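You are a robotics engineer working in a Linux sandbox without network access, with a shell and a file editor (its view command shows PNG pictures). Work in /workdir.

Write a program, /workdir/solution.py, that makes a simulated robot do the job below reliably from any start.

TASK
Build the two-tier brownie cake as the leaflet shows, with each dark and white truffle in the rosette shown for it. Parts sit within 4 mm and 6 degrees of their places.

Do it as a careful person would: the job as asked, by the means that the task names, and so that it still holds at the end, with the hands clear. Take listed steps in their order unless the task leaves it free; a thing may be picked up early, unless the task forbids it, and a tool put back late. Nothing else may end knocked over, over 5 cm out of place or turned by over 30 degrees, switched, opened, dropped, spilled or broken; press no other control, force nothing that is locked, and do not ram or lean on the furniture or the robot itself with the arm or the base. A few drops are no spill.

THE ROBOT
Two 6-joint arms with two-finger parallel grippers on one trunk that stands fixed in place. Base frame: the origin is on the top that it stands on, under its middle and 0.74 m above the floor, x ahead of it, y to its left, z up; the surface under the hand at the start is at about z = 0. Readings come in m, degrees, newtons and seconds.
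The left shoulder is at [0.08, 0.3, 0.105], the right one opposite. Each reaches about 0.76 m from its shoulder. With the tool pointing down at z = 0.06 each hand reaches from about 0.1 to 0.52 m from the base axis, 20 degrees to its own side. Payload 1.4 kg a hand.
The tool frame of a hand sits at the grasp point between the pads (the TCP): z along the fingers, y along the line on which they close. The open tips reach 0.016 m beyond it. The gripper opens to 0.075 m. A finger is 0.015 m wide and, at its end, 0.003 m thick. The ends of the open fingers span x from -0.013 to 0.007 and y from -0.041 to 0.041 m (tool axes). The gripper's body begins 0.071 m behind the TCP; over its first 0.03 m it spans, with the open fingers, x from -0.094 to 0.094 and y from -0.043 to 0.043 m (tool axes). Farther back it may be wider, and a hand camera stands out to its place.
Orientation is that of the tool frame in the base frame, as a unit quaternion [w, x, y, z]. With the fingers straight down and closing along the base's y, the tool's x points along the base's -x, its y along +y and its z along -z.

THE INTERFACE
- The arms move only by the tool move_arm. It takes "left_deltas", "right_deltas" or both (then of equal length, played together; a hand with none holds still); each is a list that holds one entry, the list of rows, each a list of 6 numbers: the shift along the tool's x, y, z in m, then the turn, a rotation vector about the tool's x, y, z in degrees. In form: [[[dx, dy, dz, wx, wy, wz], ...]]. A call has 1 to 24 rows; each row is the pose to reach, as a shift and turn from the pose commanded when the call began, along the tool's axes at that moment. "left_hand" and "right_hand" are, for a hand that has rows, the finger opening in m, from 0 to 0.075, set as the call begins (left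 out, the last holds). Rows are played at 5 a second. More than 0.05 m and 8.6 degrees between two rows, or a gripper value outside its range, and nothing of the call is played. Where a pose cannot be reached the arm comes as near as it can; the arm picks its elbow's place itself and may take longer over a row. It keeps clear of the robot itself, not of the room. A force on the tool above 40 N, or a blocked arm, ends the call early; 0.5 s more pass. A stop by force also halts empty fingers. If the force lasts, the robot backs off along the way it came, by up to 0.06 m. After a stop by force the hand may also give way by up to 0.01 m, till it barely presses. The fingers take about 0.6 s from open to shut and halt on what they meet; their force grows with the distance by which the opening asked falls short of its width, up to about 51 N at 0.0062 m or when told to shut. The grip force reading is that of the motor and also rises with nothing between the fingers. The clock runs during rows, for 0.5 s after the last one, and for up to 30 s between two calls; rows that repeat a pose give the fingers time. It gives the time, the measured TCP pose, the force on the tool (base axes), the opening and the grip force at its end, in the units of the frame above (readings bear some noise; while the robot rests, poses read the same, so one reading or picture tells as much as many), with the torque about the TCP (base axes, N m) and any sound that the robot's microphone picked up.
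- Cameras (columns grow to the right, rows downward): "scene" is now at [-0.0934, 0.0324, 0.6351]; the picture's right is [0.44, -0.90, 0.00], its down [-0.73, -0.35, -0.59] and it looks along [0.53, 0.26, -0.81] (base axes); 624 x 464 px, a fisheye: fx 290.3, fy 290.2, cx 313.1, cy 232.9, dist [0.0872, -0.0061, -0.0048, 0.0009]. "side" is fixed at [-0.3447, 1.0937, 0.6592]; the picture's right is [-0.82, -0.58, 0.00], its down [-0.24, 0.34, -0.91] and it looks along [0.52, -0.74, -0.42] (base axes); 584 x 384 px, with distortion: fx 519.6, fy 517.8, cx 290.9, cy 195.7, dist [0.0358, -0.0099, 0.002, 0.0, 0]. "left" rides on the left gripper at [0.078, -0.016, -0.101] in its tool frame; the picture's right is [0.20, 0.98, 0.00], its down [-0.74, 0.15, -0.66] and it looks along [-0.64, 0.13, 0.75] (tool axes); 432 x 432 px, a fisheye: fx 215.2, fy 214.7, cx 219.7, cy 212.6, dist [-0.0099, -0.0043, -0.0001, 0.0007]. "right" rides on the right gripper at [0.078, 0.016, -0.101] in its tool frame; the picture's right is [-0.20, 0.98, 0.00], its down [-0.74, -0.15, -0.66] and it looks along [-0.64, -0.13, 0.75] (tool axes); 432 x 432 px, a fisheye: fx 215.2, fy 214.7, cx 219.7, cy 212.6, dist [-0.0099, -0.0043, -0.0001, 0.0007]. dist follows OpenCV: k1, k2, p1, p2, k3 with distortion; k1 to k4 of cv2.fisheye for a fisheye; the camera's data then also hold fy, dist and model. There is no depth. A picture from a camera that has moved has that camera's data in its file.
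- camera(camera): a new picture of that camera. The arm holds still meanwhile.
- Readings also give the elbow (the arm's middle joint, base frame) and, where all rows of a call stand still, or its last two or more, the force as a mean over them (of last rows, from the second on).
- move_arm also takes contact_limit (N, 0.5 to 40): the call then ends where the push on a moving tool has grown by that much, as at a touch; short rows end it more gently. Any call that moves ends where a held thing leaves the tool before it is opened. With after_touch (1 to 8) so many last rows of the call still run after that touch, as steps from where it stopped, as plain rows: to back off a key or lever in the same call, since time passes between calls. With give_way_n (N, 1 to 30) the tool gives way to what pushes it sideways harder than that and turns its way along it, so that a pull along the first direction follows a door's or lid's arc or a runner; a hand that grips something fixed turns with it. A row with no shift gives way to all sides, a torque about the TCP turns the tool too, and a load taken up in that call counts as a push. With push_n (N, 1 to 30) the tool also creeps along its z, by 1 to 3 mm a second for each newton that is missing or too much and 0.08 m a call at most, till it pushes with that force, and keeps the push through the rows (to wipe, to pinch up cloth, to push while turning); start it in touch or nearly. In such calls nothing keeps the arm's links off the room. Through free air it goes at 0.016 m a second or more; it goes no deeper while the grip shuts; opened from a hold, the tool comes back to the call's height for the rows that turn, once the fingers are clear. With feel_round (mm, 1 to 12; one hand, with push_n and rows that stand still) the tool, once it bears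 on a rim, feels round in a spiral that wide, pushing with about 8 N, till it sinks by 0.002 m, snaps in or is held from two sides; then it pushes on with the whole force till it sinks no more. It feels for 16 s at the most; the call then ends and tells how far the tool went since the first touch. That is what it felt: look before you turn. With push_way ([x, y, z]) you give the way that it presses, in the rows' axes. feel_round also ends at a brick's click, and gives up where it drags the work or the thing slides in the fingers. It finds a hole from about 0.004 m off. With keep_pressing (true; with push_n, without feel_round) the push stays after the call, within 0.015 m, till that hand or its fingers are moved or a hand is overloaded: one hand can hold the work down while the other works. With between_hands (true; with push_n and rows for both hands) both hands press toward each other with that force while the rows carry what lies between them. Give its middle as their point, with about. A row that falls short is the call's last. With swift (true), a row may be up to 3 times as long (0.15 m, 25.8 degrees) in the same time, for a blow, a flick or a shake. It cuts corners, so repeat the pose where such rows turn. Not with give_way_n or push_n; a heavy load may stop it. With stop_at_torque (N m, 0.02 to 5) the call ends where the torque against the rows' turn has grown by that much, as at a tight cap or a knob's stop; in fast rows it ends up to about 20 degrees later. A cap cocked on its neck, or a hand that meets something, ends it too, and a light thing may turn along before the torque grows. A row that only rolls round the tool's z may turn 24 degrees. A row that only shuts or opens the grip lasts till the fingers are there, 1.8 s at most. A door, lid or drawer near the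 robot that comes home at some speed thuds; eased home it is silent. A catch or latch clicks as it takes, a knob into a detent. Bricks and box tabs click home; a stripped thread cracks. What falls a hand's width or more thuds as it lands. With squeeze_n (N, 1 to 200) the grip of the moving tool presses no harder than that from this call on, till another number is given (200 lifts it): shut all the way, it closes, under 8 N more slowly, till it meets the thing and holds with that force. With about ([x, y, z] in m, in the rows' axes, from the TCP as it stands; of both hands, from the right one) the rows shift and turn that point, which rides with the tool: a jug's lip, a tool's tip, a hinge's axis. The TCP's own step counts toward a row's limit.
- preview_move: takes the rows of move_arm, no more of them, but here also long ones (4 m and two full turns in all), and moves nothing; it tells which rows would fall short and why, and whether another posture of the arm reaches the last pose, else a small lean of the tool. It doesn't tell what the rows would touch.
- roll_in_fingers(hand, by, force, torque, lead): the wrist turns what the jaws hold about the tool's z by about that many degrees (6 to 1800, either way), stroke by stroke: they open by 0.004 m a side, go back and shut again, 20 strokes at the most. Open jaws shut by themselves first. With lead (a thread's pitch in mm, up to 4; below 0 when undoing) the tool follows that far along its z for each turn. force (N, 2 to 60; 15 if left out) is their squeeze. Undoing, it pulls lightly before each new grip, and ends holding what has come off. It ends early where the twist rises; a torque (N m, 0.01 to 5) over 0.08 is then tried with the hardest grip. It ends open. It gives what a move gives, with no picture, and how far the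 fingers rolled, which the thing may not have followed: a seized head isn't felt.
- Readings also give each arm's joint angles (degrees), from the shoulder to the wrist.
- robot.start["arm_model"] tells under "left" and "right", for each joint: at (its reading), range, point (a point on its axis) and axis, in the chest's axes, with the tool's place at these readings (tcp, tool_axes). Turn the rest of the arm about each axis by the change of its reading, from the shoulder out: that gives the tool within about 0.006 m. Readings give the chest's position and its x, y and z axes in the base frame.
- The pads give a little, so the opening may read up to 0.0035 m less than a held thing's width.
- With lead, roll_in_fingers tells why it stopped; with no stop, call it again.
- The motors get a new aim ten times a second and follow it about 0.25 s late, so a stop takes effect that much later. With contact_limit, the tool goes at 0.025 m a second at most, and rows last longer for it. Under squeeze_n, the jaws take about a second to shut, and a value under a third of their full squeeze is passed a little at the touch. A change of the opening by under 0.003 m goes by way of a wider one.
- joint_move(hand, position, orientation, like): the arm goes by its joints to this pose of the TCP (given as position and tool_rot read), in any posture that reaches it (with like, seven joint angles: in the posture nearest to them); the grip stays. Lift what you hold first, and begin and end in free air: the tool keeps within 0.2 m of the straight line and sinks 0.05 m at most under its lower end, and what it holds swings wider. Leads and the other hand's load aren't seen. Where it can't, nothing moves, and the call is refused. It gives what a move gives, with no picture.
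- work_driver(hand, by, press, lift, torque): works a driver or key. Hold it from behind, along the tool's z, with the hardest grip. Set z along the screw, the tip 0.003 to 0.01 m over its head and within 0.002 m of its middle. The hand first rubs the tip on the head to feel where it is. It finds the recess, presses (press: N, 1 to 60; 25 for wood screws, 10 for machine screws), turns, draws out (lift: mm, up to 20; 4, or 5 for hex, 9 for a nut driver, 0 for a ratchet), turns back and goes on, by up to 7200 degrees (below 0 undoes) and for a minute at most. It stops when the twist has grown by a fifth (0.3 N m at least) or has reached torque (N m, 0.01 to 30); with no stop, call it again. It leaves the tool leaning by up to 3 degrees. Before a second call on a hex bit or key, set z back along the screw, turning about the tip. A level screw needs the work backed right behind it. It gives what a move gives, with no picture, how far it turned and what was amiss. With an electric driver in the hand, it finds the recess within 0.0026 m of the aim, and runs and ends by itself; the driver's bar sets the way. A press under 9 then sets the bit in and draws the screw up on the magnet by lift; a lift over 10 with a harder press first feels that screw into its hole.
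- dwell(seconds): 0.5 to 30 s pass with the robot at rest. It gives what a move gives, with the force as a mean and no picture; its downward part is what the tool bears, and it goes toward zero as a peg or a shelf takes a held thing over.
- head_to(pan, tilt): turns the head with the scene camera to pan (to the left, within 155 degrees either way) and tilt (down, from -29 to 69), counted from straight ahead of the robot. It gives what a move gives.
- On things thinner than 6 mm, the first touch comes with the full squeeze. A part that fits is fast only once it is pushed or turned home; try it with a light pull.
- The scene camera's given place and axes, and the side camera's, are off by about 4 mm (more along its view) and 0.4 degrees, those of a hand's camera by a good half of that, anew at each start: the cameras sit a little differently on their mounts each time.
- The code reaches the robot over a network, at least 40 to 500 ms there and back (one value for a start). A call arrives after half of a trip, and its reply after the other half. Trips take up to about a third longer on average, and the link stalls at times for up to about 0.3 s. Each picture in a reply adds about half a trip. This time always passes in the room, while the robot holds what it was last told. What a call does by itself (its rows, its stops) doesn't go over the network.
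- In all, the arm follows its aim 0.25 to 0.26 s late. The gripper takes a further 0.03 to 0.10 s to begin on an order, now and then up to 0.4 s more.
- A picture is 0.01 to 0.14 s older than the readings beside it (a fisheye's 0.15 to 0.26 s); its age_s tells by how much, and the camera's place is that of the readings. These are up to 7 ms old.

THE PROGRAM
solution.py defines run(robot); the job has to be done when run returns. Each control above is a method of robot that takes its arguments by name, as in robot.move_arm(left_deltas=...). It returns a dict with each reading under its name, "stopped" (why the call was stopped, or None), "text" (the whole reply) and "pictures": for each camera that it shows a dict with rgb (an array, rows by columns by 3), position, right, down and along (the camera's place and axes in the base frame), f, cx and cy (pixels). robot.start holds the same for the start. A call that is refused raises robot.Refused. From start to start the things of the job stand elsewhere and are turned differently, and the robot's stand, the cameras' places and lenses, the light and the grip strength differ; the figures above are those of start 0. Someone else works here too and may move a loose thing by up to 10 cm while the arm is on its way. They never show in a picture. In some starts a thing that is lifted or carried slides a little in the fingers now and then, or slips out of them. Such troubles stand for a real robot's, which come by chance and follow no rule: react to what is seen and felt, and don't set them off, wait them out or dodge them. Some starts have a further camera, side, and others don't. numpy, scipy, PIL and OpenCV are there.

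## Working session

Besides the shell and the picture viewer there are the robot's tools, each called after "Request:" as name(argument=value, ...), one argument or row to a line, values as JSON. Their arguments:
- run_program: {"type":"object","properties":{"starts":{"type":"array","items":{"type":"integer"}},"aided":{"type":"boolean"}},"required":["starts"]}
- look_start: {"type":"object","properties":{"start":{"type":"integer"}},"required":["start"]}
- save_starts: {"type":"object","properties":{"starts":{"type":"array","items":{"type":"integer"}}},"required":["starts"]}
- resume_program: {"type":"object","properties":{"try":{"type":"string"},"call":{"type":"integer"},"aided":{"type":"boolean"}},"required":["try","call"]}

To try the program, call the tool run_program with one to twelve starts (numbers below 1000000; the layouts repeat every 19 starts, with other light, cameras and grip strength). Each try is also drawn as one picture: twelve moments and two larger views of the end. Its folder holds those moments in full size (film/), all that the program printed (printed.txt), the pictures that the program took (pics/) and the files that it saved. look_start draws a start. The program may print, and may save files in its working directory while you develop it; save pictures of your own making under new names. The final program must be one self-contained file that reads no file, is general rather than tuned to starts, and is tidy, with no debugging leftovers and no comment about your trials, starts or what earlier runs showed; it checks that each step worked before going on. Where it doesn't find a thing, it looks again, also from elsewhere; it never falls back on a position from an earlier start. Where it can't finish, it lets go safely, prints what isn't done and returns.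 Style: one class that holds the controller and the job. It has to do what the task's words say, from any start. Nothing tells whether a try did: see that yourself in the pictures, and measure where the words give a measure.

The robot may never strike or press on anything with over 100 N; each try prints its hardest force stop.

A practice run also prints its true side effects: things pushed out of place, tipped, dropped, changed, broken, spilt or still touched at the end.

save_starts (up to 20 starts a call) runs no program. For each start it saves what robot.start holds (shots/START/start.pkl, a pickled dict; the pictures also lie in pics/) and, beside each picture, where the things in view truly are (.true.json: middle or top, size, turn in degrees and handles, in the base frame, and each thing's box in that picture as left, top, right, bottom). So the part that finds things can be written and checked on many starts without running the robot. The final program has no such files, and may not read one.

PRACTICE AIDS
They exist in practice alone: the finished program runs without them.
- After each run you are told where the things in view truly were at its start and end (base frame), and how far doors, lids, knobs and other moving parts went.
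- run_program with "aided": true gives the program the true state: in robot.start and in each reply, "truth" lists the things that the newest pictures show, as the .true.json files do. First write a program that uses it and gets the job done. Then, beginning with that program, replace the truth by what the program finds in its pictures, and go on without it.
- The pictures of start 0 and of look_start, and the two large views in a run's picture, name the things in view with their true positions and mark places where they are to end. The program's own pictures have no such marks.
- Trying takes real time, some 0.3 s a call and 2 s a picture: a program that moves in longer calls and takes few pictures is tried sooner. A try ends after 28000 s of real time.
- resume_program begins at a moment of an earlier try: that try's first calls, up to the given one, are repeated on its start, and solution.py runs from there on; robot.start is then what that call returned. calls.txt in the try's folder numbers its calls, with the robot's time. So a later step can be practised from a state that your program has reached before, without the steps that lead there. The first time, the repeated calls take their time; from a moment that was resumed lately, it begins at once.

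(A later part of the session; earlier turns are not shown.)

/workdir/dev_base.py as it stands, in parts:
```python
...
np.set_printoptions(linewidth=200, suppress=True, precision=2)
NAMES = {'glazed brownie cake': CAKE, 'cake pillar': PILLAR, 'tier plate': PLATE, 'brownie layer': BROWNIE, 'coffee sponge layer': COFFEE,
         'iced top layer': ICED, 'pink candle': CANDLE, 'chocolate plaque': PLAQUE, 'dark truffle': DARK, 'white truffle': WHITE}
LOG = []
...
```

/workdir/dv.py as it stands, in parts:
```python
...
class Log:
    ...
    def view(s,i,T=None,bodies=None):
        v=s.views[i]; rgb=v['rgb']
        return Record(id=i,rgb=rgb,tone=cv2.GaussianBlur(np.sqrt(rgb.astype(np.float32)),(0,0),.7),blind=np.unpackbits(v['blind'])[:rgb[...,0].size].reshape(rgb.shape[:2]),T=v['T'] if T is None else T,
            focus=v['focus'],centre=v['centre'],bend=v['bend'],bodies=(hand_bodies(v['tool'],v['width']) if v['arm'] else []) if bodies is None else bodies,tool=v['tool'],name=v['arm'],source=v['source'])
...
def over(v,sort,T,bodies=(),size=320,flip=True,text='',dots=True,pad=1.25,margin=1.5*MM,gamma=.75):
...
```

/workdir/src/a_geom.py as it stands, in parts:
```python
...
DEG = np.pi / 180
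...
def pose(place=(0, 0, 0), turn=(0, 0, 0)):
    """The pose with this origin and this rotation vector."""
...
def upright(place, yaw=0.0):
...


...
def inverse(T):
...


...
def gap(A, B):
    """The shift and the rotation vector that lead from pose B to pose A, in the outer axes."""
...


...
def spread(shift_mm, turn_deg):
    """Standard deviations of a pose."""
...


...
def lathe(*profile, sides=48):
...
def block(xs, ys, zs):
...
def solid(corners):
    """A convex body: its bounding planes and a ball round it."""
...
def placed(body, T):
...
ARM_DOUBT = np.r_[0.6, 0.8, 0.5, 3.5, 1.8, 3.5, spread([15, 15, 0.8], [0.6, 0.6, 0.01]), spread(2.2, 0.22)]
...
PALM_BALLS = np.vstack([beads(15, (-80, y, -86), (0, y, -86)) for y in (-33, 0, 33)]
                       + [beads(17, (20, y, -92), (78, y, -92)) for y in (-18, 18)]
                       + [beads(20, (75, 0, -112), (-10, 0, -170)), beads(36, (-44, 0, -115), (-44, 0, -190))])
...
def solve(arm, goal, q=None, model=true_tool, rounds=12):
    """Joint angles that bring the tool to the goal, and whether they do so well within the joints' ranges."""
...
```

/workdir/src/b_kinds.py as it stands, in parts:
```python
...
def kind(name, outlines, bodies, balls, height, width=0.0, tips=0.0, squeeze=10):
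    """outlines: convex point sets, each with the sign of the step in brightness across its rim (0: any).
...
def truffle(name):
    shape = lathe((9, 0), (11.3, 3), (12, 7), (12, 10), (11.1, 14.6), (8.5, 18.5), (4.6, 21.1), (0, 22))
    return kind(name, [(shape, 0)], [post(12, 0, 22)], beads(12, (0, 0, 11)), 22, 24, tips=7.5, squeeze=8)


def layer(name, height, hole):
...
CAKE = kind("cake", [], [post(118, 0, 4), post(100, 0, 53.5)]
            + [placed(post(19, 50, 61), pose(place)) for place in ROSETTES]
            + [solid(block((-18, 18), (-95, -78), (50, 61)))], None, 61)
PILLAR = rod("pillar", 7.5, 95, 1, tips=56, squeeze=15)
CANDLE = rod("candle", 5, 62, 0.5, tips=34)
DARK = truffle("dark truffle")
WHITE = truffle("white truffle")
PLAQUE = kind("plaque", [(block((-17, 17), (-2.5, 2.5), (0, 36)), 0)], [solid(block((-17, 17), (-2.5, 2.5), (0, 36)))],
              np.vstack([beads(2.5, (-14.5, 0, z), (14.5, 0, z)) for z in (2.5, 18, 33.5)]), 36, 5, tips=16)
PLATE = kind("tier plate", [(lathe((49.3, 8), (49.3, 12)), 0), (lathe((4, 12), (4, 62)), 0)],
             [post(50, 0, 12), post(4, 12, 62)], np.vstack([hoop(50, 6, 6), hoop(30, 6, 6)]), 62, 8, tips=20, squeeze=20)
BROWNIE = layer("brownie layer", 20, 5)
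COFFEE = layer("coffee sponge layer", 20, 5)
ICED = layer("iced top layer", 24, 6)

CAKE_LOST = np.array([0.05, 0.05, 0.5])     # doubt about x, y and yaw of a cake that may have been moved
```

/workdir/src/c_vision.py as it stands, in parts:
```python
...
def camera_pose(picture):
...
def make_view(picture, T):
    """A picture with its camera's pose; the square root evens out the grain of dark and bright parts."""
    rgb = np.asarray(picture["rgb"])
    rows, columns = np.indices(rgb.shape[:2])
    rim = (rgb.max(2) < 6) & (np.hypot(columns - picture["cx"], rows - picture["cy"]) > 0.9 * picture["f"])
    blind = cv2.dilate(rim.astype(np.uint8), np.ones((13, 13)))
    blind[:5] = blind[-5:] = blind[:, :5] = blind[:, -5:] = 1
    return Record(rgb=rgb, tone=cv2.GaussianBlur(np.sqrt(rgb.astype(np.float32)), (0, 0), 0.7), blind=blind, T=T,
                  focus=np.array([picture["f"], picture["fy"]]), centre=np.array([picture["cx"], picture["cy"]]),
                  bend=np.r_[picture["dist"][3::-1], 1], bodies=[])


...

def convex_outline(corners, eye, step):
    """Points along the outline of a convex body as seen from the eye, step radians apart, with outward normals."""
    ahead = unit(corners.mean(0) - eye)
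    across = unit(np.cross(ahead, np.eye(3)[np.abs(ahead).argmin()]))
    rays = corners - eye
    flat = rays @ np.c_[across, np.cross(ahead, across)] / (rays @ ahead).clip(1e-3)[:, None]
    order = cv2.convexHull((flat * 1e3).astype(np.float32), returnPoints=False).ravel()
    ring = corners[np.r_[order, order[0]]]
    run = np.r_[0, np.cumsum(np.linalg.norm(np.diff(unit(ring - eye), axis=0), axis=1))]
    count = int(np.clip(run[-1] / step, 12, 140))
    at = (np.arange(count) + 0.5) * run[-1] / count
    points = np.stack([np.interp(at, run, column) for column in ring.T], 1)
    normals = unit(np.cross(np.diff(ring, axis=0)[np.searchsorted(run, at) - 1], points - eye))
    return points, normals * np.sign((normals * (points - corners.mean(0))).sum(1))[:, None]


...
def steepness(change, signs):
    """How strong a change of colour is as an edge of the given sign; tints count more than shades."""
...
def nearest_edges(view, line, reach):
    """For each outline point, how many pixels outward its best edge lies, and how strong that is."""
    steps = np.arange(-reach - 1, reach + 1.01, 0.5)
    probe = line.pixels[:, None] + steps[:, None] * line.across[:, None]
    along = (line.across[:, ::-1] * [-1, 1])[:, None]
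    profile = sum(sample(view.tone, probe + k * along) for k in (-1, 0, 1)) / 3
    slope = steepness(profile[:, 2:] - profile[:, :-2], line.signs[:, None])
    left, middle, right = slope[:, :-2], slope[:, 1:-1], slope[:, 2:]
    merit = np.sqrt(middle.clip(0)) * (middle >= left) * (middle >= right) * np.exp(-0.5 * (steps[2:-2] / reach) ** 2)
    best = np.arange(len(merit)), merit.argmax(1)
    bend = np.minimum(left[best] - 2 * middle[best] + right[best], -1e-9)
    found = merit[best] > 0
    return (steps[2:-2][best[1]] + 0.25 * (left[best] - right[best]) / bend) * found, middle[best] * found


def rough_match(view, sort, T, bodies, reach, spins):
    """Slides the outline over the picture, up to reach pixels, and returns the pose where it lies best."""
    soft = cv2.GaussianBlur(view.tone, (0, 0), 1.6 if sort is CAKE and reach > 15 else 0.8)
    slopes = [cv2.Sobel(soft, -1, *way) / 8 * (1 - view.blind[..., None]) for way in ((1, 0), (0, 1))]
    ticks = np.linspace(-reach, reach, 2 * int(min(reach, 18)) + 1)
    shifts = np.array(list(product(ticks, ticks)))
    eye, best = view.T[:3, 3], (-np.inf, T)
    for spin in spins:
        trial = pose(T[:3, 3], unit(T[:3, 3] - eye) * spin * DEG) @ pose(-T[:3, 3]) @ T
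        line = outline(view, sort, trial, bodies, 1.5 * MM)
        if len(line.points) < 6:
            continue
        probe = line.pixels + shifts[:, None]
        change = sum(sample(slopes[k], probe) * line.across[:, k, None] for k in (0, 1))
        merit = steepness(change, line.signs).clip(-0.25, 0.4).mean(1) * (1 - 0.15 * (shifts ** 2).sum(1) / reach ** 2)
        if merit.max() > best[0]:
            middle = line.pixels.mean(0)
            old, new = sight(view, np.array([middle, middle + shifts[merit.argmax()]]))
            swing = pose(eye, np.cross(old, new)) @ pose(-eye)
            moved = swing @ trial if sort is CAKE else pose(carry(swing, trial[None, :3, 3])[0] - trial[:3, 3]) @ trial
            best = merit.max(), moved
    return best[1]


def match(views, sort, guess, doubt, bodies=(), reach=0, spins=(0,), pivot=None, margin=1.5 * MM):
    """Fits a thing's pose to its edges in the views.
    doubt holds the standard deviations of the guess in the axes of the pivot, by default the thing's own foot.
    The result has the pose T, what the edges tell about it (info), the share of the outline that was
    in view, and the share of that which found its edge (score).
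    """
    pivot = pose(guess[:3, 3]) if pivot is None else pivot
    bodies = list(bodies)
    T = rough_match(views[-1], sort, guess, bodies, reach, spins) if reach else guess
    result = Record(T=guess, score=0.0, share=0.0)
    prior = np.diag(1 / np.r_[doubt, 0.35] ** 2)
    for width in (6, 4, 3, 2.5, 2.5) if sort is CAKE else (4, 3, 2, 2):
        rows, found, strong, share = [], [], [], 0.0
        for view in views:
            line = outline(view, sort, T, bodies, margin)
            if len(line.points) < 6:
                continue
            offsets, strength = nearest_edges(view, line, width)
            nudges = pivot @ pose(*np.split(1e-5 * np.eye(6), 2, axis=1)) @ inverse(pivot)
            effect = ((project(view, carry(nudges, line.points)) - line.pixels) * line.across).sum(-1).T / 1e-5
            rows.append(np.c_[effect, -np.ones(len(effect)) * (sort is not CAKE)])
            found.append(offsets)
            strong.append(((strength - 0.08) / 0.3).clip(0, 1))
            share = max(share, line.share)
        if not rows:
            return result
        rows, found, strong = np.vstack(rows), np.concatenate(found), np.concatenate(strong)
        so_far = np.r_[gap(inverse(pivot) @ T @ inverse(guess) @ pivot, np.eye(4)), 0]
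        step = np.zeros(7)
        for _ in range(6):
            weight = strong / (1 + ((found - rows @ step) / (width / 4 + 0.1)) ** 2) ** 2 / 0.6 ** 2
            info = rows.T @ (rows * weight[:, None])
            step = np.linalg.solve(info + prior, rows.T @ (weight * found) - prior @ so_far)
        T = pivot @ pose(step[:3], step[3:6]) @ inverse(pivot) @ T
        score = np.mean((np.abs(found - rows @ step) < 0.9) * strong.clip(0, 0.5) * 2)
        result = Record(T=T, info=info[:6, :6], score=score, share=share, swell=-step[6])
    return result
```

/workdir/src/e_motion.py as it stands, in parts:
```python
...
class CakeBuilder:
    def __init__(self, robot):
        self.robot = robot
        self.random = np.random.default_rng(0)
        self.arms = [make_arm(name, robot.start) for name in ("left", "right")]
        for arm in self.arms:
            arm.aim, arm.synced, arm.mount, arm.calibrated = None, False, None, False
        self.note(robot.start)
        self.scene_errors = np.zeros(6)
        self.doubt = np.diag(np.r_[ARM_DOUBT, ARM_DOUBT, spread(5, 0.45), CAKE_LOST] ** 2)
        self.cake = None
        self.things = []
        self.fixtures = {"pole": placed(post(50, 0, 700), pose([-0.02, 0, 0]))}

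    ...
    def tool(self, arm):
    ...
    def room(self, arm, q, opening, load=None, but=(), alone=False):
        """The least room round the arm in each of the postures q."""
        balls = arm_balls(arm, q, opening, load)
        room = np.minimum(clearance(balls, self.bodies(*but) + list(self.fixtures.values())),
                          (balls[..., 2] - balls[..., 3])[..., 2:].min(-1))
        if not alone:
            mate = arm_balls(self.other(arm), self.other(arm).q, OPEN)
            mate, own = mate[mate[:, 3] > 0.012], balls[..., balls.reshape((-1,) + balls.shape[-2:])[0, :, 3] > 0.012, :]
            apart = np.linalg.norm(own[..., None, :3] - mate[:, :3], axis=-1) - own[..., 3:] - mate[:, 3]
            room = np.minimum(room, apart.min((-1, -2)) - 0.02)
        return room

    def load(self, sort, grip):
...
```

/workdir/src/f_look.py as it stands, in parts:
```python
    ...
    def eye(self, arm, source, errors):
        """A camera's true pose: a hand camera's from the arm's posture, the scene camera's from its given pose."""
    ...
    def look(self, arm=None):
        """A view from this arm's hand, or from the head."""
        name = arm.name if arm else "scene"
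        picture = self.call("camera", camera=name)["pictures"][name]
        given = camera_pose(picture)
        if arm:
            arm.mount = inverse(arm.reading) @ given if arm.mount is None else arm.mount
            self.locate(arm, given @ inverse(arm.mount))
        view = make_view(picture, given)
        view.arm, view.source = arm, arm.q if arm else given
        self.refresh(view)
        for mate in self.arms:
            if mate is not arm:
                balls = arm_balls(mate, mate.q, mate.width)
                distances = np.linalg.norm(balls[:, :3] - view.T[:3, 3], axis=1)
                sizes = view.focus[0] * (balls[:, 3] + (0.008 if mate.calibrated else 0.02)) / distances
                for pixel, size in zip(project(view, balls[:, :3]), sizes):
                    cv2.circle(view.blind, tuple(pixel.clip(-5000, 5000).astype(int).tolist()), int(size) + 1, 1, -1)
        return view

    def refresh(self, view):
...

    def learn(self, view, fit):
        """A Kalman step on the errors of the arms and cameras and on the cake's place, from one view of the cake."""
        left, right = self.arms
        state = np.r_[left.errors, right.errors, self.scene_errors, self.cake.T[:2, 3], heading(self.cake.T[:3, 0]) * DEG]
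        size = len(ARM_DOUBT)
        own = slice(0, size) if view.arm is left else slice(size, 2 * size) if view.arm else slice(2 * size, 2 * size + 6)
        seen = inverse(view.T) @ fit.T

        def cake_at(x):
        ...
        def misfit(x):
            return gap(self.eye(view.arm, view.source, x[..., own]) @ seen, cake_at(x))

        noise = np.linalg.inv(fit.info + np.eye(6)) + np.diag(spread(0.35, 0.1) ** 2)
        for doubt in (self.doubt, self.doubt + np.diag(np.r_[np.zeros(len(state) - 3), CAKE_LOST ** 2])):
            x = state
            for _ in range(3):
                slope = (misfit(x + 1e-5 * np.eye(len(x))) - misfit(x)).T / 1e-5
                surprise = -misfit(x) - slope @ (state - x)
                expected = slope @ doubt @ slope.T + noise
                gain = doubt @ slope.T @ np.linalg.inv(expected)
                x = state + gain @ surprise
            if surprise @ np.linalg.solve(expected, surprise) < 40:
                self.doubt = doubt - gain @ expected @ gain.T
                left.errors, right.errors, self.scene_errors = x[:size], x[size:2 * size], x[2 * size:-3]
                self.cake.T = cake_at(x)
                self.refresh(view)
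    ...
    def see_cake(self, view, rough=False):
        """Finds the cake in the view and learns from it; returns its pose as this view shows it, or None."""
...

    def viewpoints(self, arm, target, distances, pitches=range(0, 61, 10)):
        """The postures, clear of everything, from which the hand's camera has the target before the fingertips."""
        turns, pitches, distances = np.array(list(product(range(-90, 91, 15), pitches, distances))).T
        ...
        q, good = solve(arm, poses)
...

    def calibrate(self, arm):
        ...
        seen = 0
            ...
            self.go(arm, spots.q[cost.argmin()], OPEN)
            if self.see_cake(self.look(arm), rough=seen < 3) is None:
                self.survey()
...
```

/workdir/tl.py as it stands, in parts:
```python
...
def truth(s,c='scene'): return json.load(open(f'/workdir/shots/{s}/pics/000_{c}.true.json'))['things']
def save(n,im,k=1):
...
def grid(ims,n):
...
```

View /workdir/v/m.png

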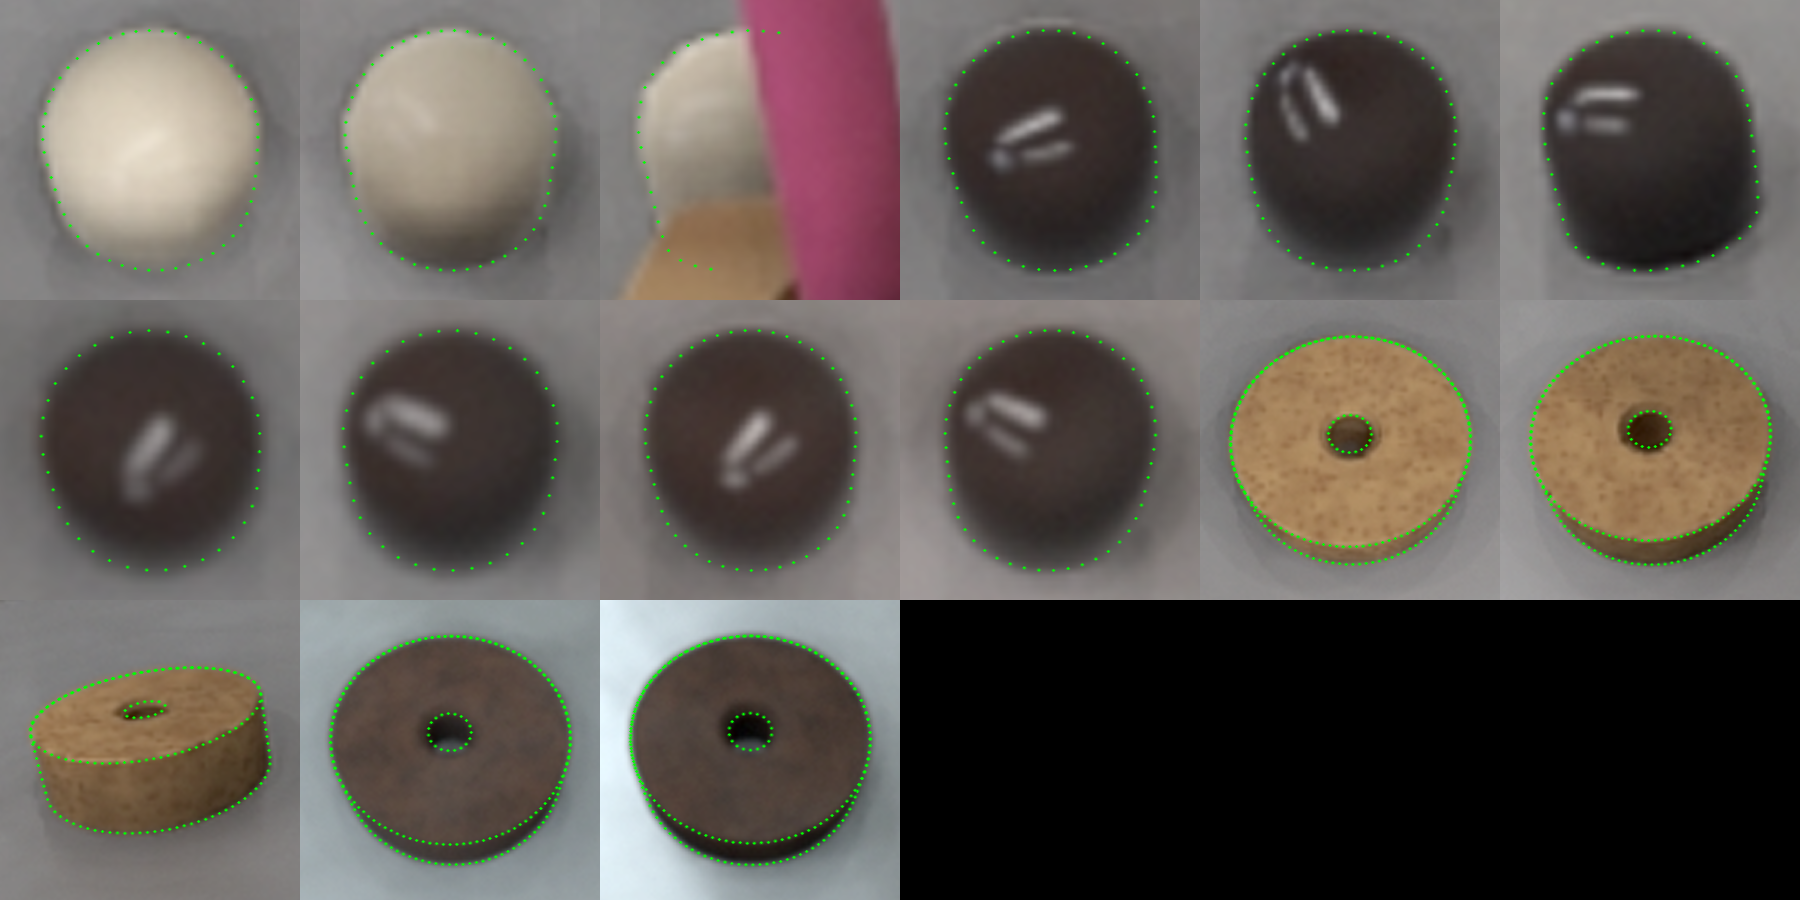

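```bash
cd /workdir/src; python - <<'E'
s=open('c_vision.py').read()
s=s.replace('''    """A picture with its camera's pose; the square root evens out the grain of dark and bright parts."""
''','''    """A picture with its camera's pose and lens, and the pixels that show nothing of use."""
''').replace("cv2.GaussianBlur(np.sqrt(rgb.astype(np.float32)), (0, 0), 0.7)","cv2.GaussianBlur(rgb.astype(np.float32), (0, 0), 0.7)")
s=s.replace('''    slope = steepness(profile[:, 2:] - profile[:, :-2], line.signs[:, None])
''','''    grain = 2 * np.sqrt(profile.mean((1, 2)).clip(0) + 4)
    slope = steepness(profile[:, 2:] - profile[:, :-2], line.signs[:, None]) / grain[:, None]
''').replace("soft = cv2.GaussianBlur(view.tone,","soft = cv2.GaussianBlur(np.sqrt(view.tone),")
s=s.replace("rows.append(np.c_[effect, -np.ones(len(effect)) * (sort is not CAKE)])","rows.append(np.c_[effect, -line.signs if sort is CAKE else line.signs == 0])")
s=s.replace('''        result = Record(T=T, info=info[:6, :6], score=score, share=share, swell=-step[6])
''','''        info = info[:6, :6] - np.outer(info[:6, 6], info[6, :6]) / (info[6, 6] + prior[6, 6])
        result = Record(T=T, info=info, score=score, share=share, swell=step[6])
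''').replace("np.r_[doubt, 0.35]","np.r_[doubt, SWELL]").replace("def convex_outline","SWELL = 0.4     # pixels by which blur may make an outline look larger or smaller\n\n\ndef convex_outline")
open('c_vision.py','w').write(s)

s=open('b_kinds.py').read()
s=s.replace("lathe((9, 0), (11.3, 3), (12, 7), (12, 10), (11.1, 14.6), (8.5, 18.5), (4.6, 21.1), (0, 22))","lathe((11.5, 0), (12, 8), (12, 12), (11.5, 15.6), (10.2, 18.3), (8, 20.4), (5, 21.8), (0, 22.5))")
s=s.replace("29.5","30")
s=s.replace('''ICED = layer("iced top layer", 24, 6)''','''ICED = layer("iced top layer", 24, 6.8)''')
s=s.replace('''CAKE_LOST = np.array([0.05, 0.05, 0.5])     # doubt about x, y and yaw of a cake that may have been moved
''','''KIT = [CAKE] + [PILLAR] * 3 + [WHITE, DARK] * 3 + [PLAQUE, PLATE, BROWNIE, COFFEE, ICED, CANDLE]
LOST = np.array([0.05, 0.05, 0.5])     # doubt about x, y and yaw of a thing that may have been moved
''')
open('b_kinds.py','w').write(s)

s=open('e_motion.py').read()
s=s.replace('''        self.doubt = np.diag(np.r_[ARM_DOUBT, ARM_DOUBT, spread(5, 0.45), CAKE_LOST] ** 2)
        self.cake = None
        self.things = []
''','''        doubts = [ARM_DOUBT, ARM_DOUBT, spread(5, 0.45)] + [LOST] * len(KIT)
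        self.doubt = np.diag(np.concatenate(doubts) ** 2)
        slots = np.split(np.arange(len(self.doubt)), np.cumsum([len(part) for part in doubts]))
        self.arms[0].slots, self.arms[1].slots, self.scene_slots = slots[:3]
        self.things = [Record(kind=sort, T=None, slots=own, done=False) for sort, own in zip(KIT, slots[3:])]
        self.cake = self.things[0]
''')
s=s.replace('''        if not alone:
''','''        trunk = np.concatenate([balls[..., :7, :3], balls[..., :1, :3] * [0, 0, 0.5] + arm.points[0] * [1, 1, 0]], -2)
        palm = balls[..., 17:17 + len(PALM_BALLS), None, :]
        folded = np.linalg.norm(palm[..., :3] - trunk[..., None, :, :], axis=-1) - palm[..., 3]
        room = np.minimum(room, 4 * (folded.min((-1, -2)) - 0.056))
        if not alone:
''')
open('e_motion.py','w').write(s)

s=open('f_look.py').read()
a=s.index('    def learn'); b=s.index('    def viewpoints')
s=s[:a]+'''    def learn(self, view, thing, fit):
        """A Kalman step on the errors of arms and cameras and on the things' places, from one view of one thing."""
        arm = view.arm
        errors = arm.errors if arm else self.scene_errors
        own = np.r_[arm.slots if arm else self.scene_slots, thing.slots]
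        seen = inverse(view.T) @ fit.T

        def nudged(T, change):
            return upright(T[:3, 3] + change * [1, 1, 0], change[..., 2] / DEG) @ pose(-T[:3, 3]) @ T

        def misfit(x):
            return gap(self.eye(arm, view.source, errors + x[..., :-3]) @ seen, nudged(thing.T, x[..., -3:]))

        loose = spread(0.35, 0.1) if thing is self.cake else spread(0.5, 1.5 if thing.kind in (PILLAR, CANDLE, PLAQUE) else 0.3)
        noise = np.linalg.inv(fit.info + np.eye(6)) * (1 if thing is self.cake else 2) + np.diag(loose ** 2)
        for moved in (False, True):
            doubt = self.doubt.copy()
            doubt[thing.slots, thing.slots] += moved * LOST ** 2
            x = np.zeros(len(doubt))
            for _ in range(3):
                slope = (misfit(x[own] + 1e-5 * np.eye(len(own))) - misfit(x[own])).T / 1e-5
                surprise = slope @ x[own] - misfit(x[own])
                expected = slope @ doubt[np.ix_(own, own)] @ slope.T + noise
                gain = doubt[:, own] @ slope.T @ np.linalg.inv(expected)
                x = gain @ surprise
            fit.surprise = surprise @ np.linalg.solve(expected, surprise); fit.moved = moved
            if fit.surprise < 30:
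                self.doubt = doubt - gain @ expected @ gain.T
                self.scene_errors = self.scene_errors + x[self.scene_slots]
                for each in self.arms:
                    each.errors = each.errors + x[each.slots]
                for each in self.things:
                    each.T = None if each.T is None else nudged(each.T, x[each.slots])
                self.refresh(view)
                fit.T = view.T @ seen
                return True
        return False

    def screens(self, thing):
        """Everything that could hide this thing."""
        held = [placed(body, self.tool(arm) @ arm.grip) for arm in self.arms if arm.held and arm.held is not thing
                for body in arm.held.kind.bodies]
        return self.bodies(thing) + held + list(self.fixtures.values())

    def see(self, view, thing, rough=False):
        """Finds the thing near its known place and learns from it; returns its pose as this view shows it, or None."""
        bodies = self.screens(thing)
        if thing is self.cake:
            search = dict(doubt=spread(30, 6), reach=40, spins=(-7.5, -5, -2.5, 0, 2.5, 5, 7.5))
            ways = [search] if rough else [dict(doubt=spread([5, 5, 2], [0.6, 0.6, 3]), reach=8), search]
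        else:
            ways = [dict(doubt=spread([6, 6, 3], [0.5, 0.5, 3]), reach=10 if view.arm else 4)]
        for how in ways:
            fit = match([view], thing.kind, thing.T, bodies=bodies, **how)
            if fit.score > 0.5 and fit.share > (0.12 if thing is self.cake else 0.3) and self.learn(view, thing, fit):
                lean = 1.5 if thing.kind in (PILLAR, CANDLE, PLAQUE) else 0.15
                steady = match([view], thing.kind, thing.T, spread([2, 2, 0.6], [lean, lean, 1]), bodies)
                self.last = fit, steady
                return steady.T if steady.score > 0.5 else fit.T
        self.last = fit, None
        return None

'''+s[b:]
s=s.replace("self.see_cake(self.look(arm), rough=seen < 3)","self.see(self.look(arm), self.cake, rough=seen < 3)")
open('f_look.py','w').write(s)
E
cd ..; sed -i 's/cv2.GaussianBlur(np.sqrt(rgb.astype(np.float32)),(0,0),.7)/cv2.GaussianBlur(rgb.astype(np.float32),(0,0),.7)/' dv.py
cat >> dv.py <<'E'
NAMES = {'glazed brownie cake': CAKE, 'cake pillar': PILLAR, 'tier plate': PLATE, 'brownie layer': BROWNIE, 'coffee sponge layer': COFFEE,
         'iced top layer': ICED, 'pink candle': CANDLE, 'chocolate plaque': PLAQUE, 'dark truffle': DARK, 'white truffle': WHITE}
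exec(open('/workdir/dev_fix.py').read())
def offline(st):
    s=tl.load(st%19); b=CakeBuilder(Record(start=s)); TT=[]
    for c in('scene','side','left','right'):
        try: TT+=tl.truth(st%19,c)
        except Exception: pass
    fill(b,TT)
    for a in b.arms: a.mount=inverse(a.reading)@camera_pose(s['pictures'][a.name])
    return b
def replay_view(b,L,i):
    v=L.view(i); d=L.views[i]; v.arm=None if d['arm'] is None else b.arms[d['arm']=='right']
    if v.arm: v.arm.mount=d['mount']; v.arm.width=d['width']
    b.refresh(v); return v
E
cat > dev_fix.py <<'E'
def fill(self, TT):
    for t in TT:
        if t['name'] not in NAMES: continue
        k = NAMES[t['name']]; c = t['centre']; T = upright([c[0], c[1], t['foot_top_z'][0]], t['yaw'])
        if not any(x.kind is k and x.T is not None and np.linalg.norm(x.T[:3, 3] - T[:3, 3]) < .01 for x in self.things):
            free = [x for x in self.things if x.kind is k and x.T is None]
            if free: free[0].T = T; free[0].true = T
    P = np.mean([t.T[:3, 3] for t in self.things if t.kind is PILLAR], 0); C = [t.T[:3, 3] for t in self.things if t.kind is CANDLE][0]
    self.fixtures['rack'] = placed(solid(block((-18, 18), (-70, 70), (0, 24))), pose(P * [1, 1, 0]))
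    self.fixtures['holder'] = placed(solid(block((-19, 19), (-19, 19), (0, 22))), pose(C * [1, 1, 0]))
    self.fixtures['holder2'] = placed(solid(block((-12, 12), (-73, -17), (0, 12))), pose(C * [1, 1, 0]))
    self.fixtures['leaflet'] = placed(solid(np.vstack([block((100, 250), (-490, -30), (0,)), block((170, 180), (-490, -30), (260,))])), pose(P * [1, 1, 0]))
E
cat > t5.py <<'E'
from dv import *
r,st=int(sys.argv[1]),int(sys.argv[2]); L=Log(r,st); b=offline(st); ims=[]; n={}
main={}
for m in L.matches: main[m['views'][-1][0]]=m
for i in L.views:
    v=replay_view(b,L,i); m=main[i]; t=min([t for t in b.things if t.kind.name==m['kind']],key=lambda t:np.linalg.norm(t.T[:3,3]-m['guess'][:3,3])); n[v.name]=n.get(v.name,0)+1
    for t in ([t] if v.arm else b.things):
        T0=t.T; T=b.see(v,t,rough=n[v.name]<4 and v.arm is not None); f,s=b.last
        print(i,v.name,t.kind.name[:8],'inn',gap(f.T,T0)[:3]*1e3,'sc %.2f sh %.2f chi %.1f mv %s'%(f.score,f.share,getattr(f,'surprise',-1),getattr(f,'moved','-')),'swell %.2f'%s.swell if s else None, s and gap(s.T,t.T)[:3]*1e3,'vs true',gap(t.T,t.true)[:2]*1e3)
        if v.arm and t is not b.cake: ims.append(over(v,t.kind,f.T if T is None else T,b.screens(t),300,text=str(i)))
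for a in b.arms: print(a.errors*np.r_[[1]*6,[1e3]*3,[57]*3,[1e3]*3,[57]*3])
save('m',grid(ims,6))
E
python t5.py 9 0
```

```text
8 None cake inn [0. 0. 0.] sc 0.00 sh 0.00 chi -1.0 mv - None None vs true [0. 0.]
8 None pillar inn [0. 0. 0.] sc 0.00 sh 0.00 chi -1.0 mv - None None vs true [0. 0.]
8 None pillar inn [0. 0. 0.] sc 0.00 sh 0.00 chi -1.0 mv - None None vs true [0. 0.]
8 None pillar inn [0. 0. 0.] sc 0.00 sh 0.00 chi -1.0 mv - None None vs true [0. 0.]
8 None white tr inn [0. 0. 0.] sc 0.00 sh 0.00 chi -1.0 mv - None None vs true [0. 0.]
8 None dark tru inn [0. 0. 0.] sc 0.00 sh 0.00 chi -1.0 mv - None None vs true [0. 0.]
8 None white tr inn [0. 0. 0.] sc 0.00 sh 0.00 chi -1.0 mv - None None vs true [0. 0.]
8 None dark tru inn [0. 0. 0.] sc 0.00 sh 0.00 chi -1.0 mv - None None vs true [0. 0.]
8 None white tr inn [0. 0. 0.] sc 0.00 sh 0.00 chi -1.0 mv - None None vs true [0. 0.]
8 None dark tru inn [0. 0. 0.] sc 0.00 sh 0.00 chi -1.0 mv - None None vs true [0. 0.]
8 None plaque inn [0. 0. 0.] sc 0.00 sh 0.00 chi -1.0 mv - None None vs true [0. 0.]
8 None tier pla inn [0. 0. 0.] sc 0.00 sh 0.00 chi -1.0 mv - None None vs true [0. 0.]
8 None brownie  inn [2.889 2.574 0.613] sc 0.93 sh 0.21 chi -1.0 mv - None None vs true [0. 0.]
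8 None coffee s inn [0. 0. 0.] sc 0.00 sh 0.00 chi -1.0 mv - None None vs true [0. 0.]
8 None iced top inn [0. 0. 0.] sc 0.00 sh 0.00 chi -1.0 mv - None None vs true [0. 0.]
8 None candle inn [0. 0. 0.] sc 0.00 sh 0.00 chi -1.0 mv - None None vs true [0. 0.]
10 left cake inn [-2.805  7.681 -0.034] sc 0.89 sh 1.00 chi 3.2 mv False swell -0.06 [ 0.    -0.019 -0.048] vs true [-2.807  7.688]
12 left cake inn [ 0.237 -1.85  -0.098] sc 0.80 sh 1.00 chi 4.5 mv False swell -0.09 [ 0.058  0.007 -0.08 ] vs true [-2.624  5.851]
15 left cake inn [-1.825 -0.141  0.125] sc 0.84 sh 0.98 chi 7.5 mv False swell -0.14 [0.129 0.2   0.165] vs true [-4.652  5.483]
17 left cake inn [1.99  0.309 0.158] sc 0.87 sh 1.00 chi 6.5 mv False swell -0.04 [-0.041  0.336  0.143] vs true [-2.577  5.456]
20 left cake inn [-0.186  0.215  0.01 ] sc 0.84 sh 0.97 chi 0.4 mv False swell -0.19 [-0.116  0.072  0.006] vs true [-2.636  5.582]
23 left cake inn [-0.73  -0.521 -0.034] sc 0.87 sh 1.00 chi 12.7 mv False swell -0.07 [-0.344  0.277 -0.057] vs true [-3.012  4.721]
25 left cake inn [-0.531  0.639  0.25 ] sc 0.93 sh 1.00 chi 4.3 mv False swell 0.06 [-0.39   0.439  0.135] vs true [-2.999  4.845]
29 right cake inn [ 1.278 -3.204 -0.011] sc 0.90 sh 1.00 chi 0.7 mv False swell -0.33 [-0.006 -0.01  -0.003] vs true [-1.721  1.64 ]
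31 right cake inn [-0.957  0.528  0.076] sc 0.90 sh 1.00 chi 3.5 mv False swell -0.29 [0.006 0.039 0.065] vs true [-2.662  2.147]
33 right cake inn [-0.804  0.609 -0.278] sc 0.71 sh 1.00 chi 10.0 mv False swell -0.43 [ 0.069  0.075 -0.167] vs true [-3.455  2.48 ]
35 right cake inn [-0.101 -0.048 -0.148] sc 0.70 sh 1.00 chi 4.1 mv False swell -0.43 [-0.144 -0.106 -0.136] vs true [-3.363  2.449]
37 right cake inn [ 0.147 -0.17  -0.02 ] sc 0.85 sh 1.00 chi 1.3 mv False swell -0.36 [ 0.129 -0.209 -0.018] vs true [-3.359  2.495]
39 right cake inn [0.105 0.204 0.151] sc 0.88 sh 1.00 chi 1.4 mv False swell -0.28 [ 0.209 -0.017  0.137] vs true [-3.436  2.72 ]
41 right cake inn [ 1.848 -2.793  0.318] sc 0.93 sh 1.00 chi 1.6 mv True swell -0.20 [-0.029 -0.052  0.251] vs true [-1.503  0.083]
44 right coffee s inn [-1.967  0.9   -0.077] sc 0.96 sh 1.00 chi 2.5 mv False swell -0.11 [ 0.002 -0.014 -0.003] vs true [-2.019  1.015]
46 right coffee s inn [ 0.751  2.702 -1.659] sc 0.94 sh 1.00 chi 6.4 mv False swell -0.35 [ 0.553  0.474 -0.296] vs true [-2.467  2.894]
49 right coffee s inn [ 3.183 -0.144 -1.194] sc 0.93 sh 1.00 chi 7.9 mv False swell -0.08 [ 1.905 -0.086 -0.438] vs true [-2.7    2.949]
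51 right plaque inn [-1.754  1.196 -1.785] sc 0.94 sh 0.58 chi 0.3 mv False swell -0.40 [-0.043  0.127 -0.119] vs true [-2.429  1.767]
54 right plaque inn [4.223 3.887 0.132] sc 0.67 sh 0.60 chi 18.1 mv False swell -0.01 [-1.362 -0.905 -0.022] vs true [-1.358  3.256]
57 right plaque inn [ 1.671  1.12  -1.377] sc 1.00 sh 0.59 chi 1.5 mv False swell -0.40 [-0.428  0.045 -0.315] vs true [-1.419  3.442]
60 right iced top inn [-0.898  2.114 -2.516] sc 0.75 sh 1.00 chi 0.6 mv False swell -0.51 [ 0.026  0.007 -0.192] vs true [-1.706  2.637]
62 right iced top inn [ 0.15   1.099 -1.945] sc 0.80 sh 1.00 chi 1.1 mv False swell -0.48 [-0.1    0.227 -0.175] vs true [-2.022  2.954]
64 right iced top inn [-1.189 -1.627  1.688] sc 0.88 sh 1.00 chi 7.4 mv False swell 0.12 [ 0.904 -0.644  0.333] vs true [-2.137  2.428]
67 right candle inn [1.167 0.694 0.839] sc 1.00 sh 0.67 chi 0.0 mv False swell 0.21 [ 0.032 -0.028  0.038] vs true [1.611 0.414]
69 right candle inn [-1.685  5.903  2.475] sc 1.00 sh 0.68 chi 19.6 mv False swell 0.18 [ 0.946 -0.015  0.065] vs true [-2.725  4.133]
72 right candle inn [ 0.747 -1.167  0.156] sc 0.92 sh 0.66 chi 2.0 mv False swell -0.02 [ 0.288 -0.344  0.083] vs true [-2.091  3.356]
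75 right white tr inn [-2.057  2.754 -0.553] sc 0.91 sh 1.00 chi 0.0 mv False swell -0.04 [-0.019  0.027 -0.027] vs true [-2.309  2.884]
78 right white tr inn [-1.932  1.85   1.255] sc 0.90 sh 1.00 chi 12.9 mv False swell 0.30 [-0.421  1.109  0.149] vs true [-3.458  4.15 ]
81 right white tr inn [ 0.07  -1.376  1.142] sc 1.00 sh 0.33 chi 5.9 mv False swell 0.09 [ 1.31  -0.422  0.289] vs true [-3.278  3.788]
84 right dark tru inn [-0.835  1.96  -1.61 ] sc 0.98 sh 1.00 chi 0.1 mv False swell -0.46 [ 0.043 -0.019 -0.099] vs true [-1.913  2.269]
87 right dark tru inn [ 0.115  0.713 -1.004] sc 0.89 sh 1.00 chi 0.1 mv False swell -0.30 [-0.023  0.11  -0.077] vs true [-1.99   2.358]
89 right dark tru inn [ 1.768 -0.283 -0.806] sc 1.00 sh 1.00 chi 3.1 mv False swell -0.34 [ 0.605 -0.497 -0.057] vs true [-1.837  2.034]
92 left brownie  inn [-1.817  0.262 -0.768] sc 0.93 sh 1.00 chi 1.5 mv False swell -0.28 [ 0.052 -0.009 -0.208] vs true [-2.229  0.302]
94 left brownie  inn [-0.844  2.86  -2.34 ] sc 0.94 sh 1.00 chi 14.0 mv False swell -0.52 [-0.169  1.178 -0.436] vs true [-3.155  0.898]
[ 0.507  0.296 -0.338  0.867  2.62   1.383  1.434 -3.102  1.129 -0.01  -1.225 -0.    -1.371  0.321  1.19   0.061  0.197  0.19 ]
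[ 0.481 -0.41  -0.211  0.457  1.108  2.572  0.538  1.397  0.023 -0.043 -0.858  0.    -1.591 -1.427  1.684  0.381  0.014  0.064]
```

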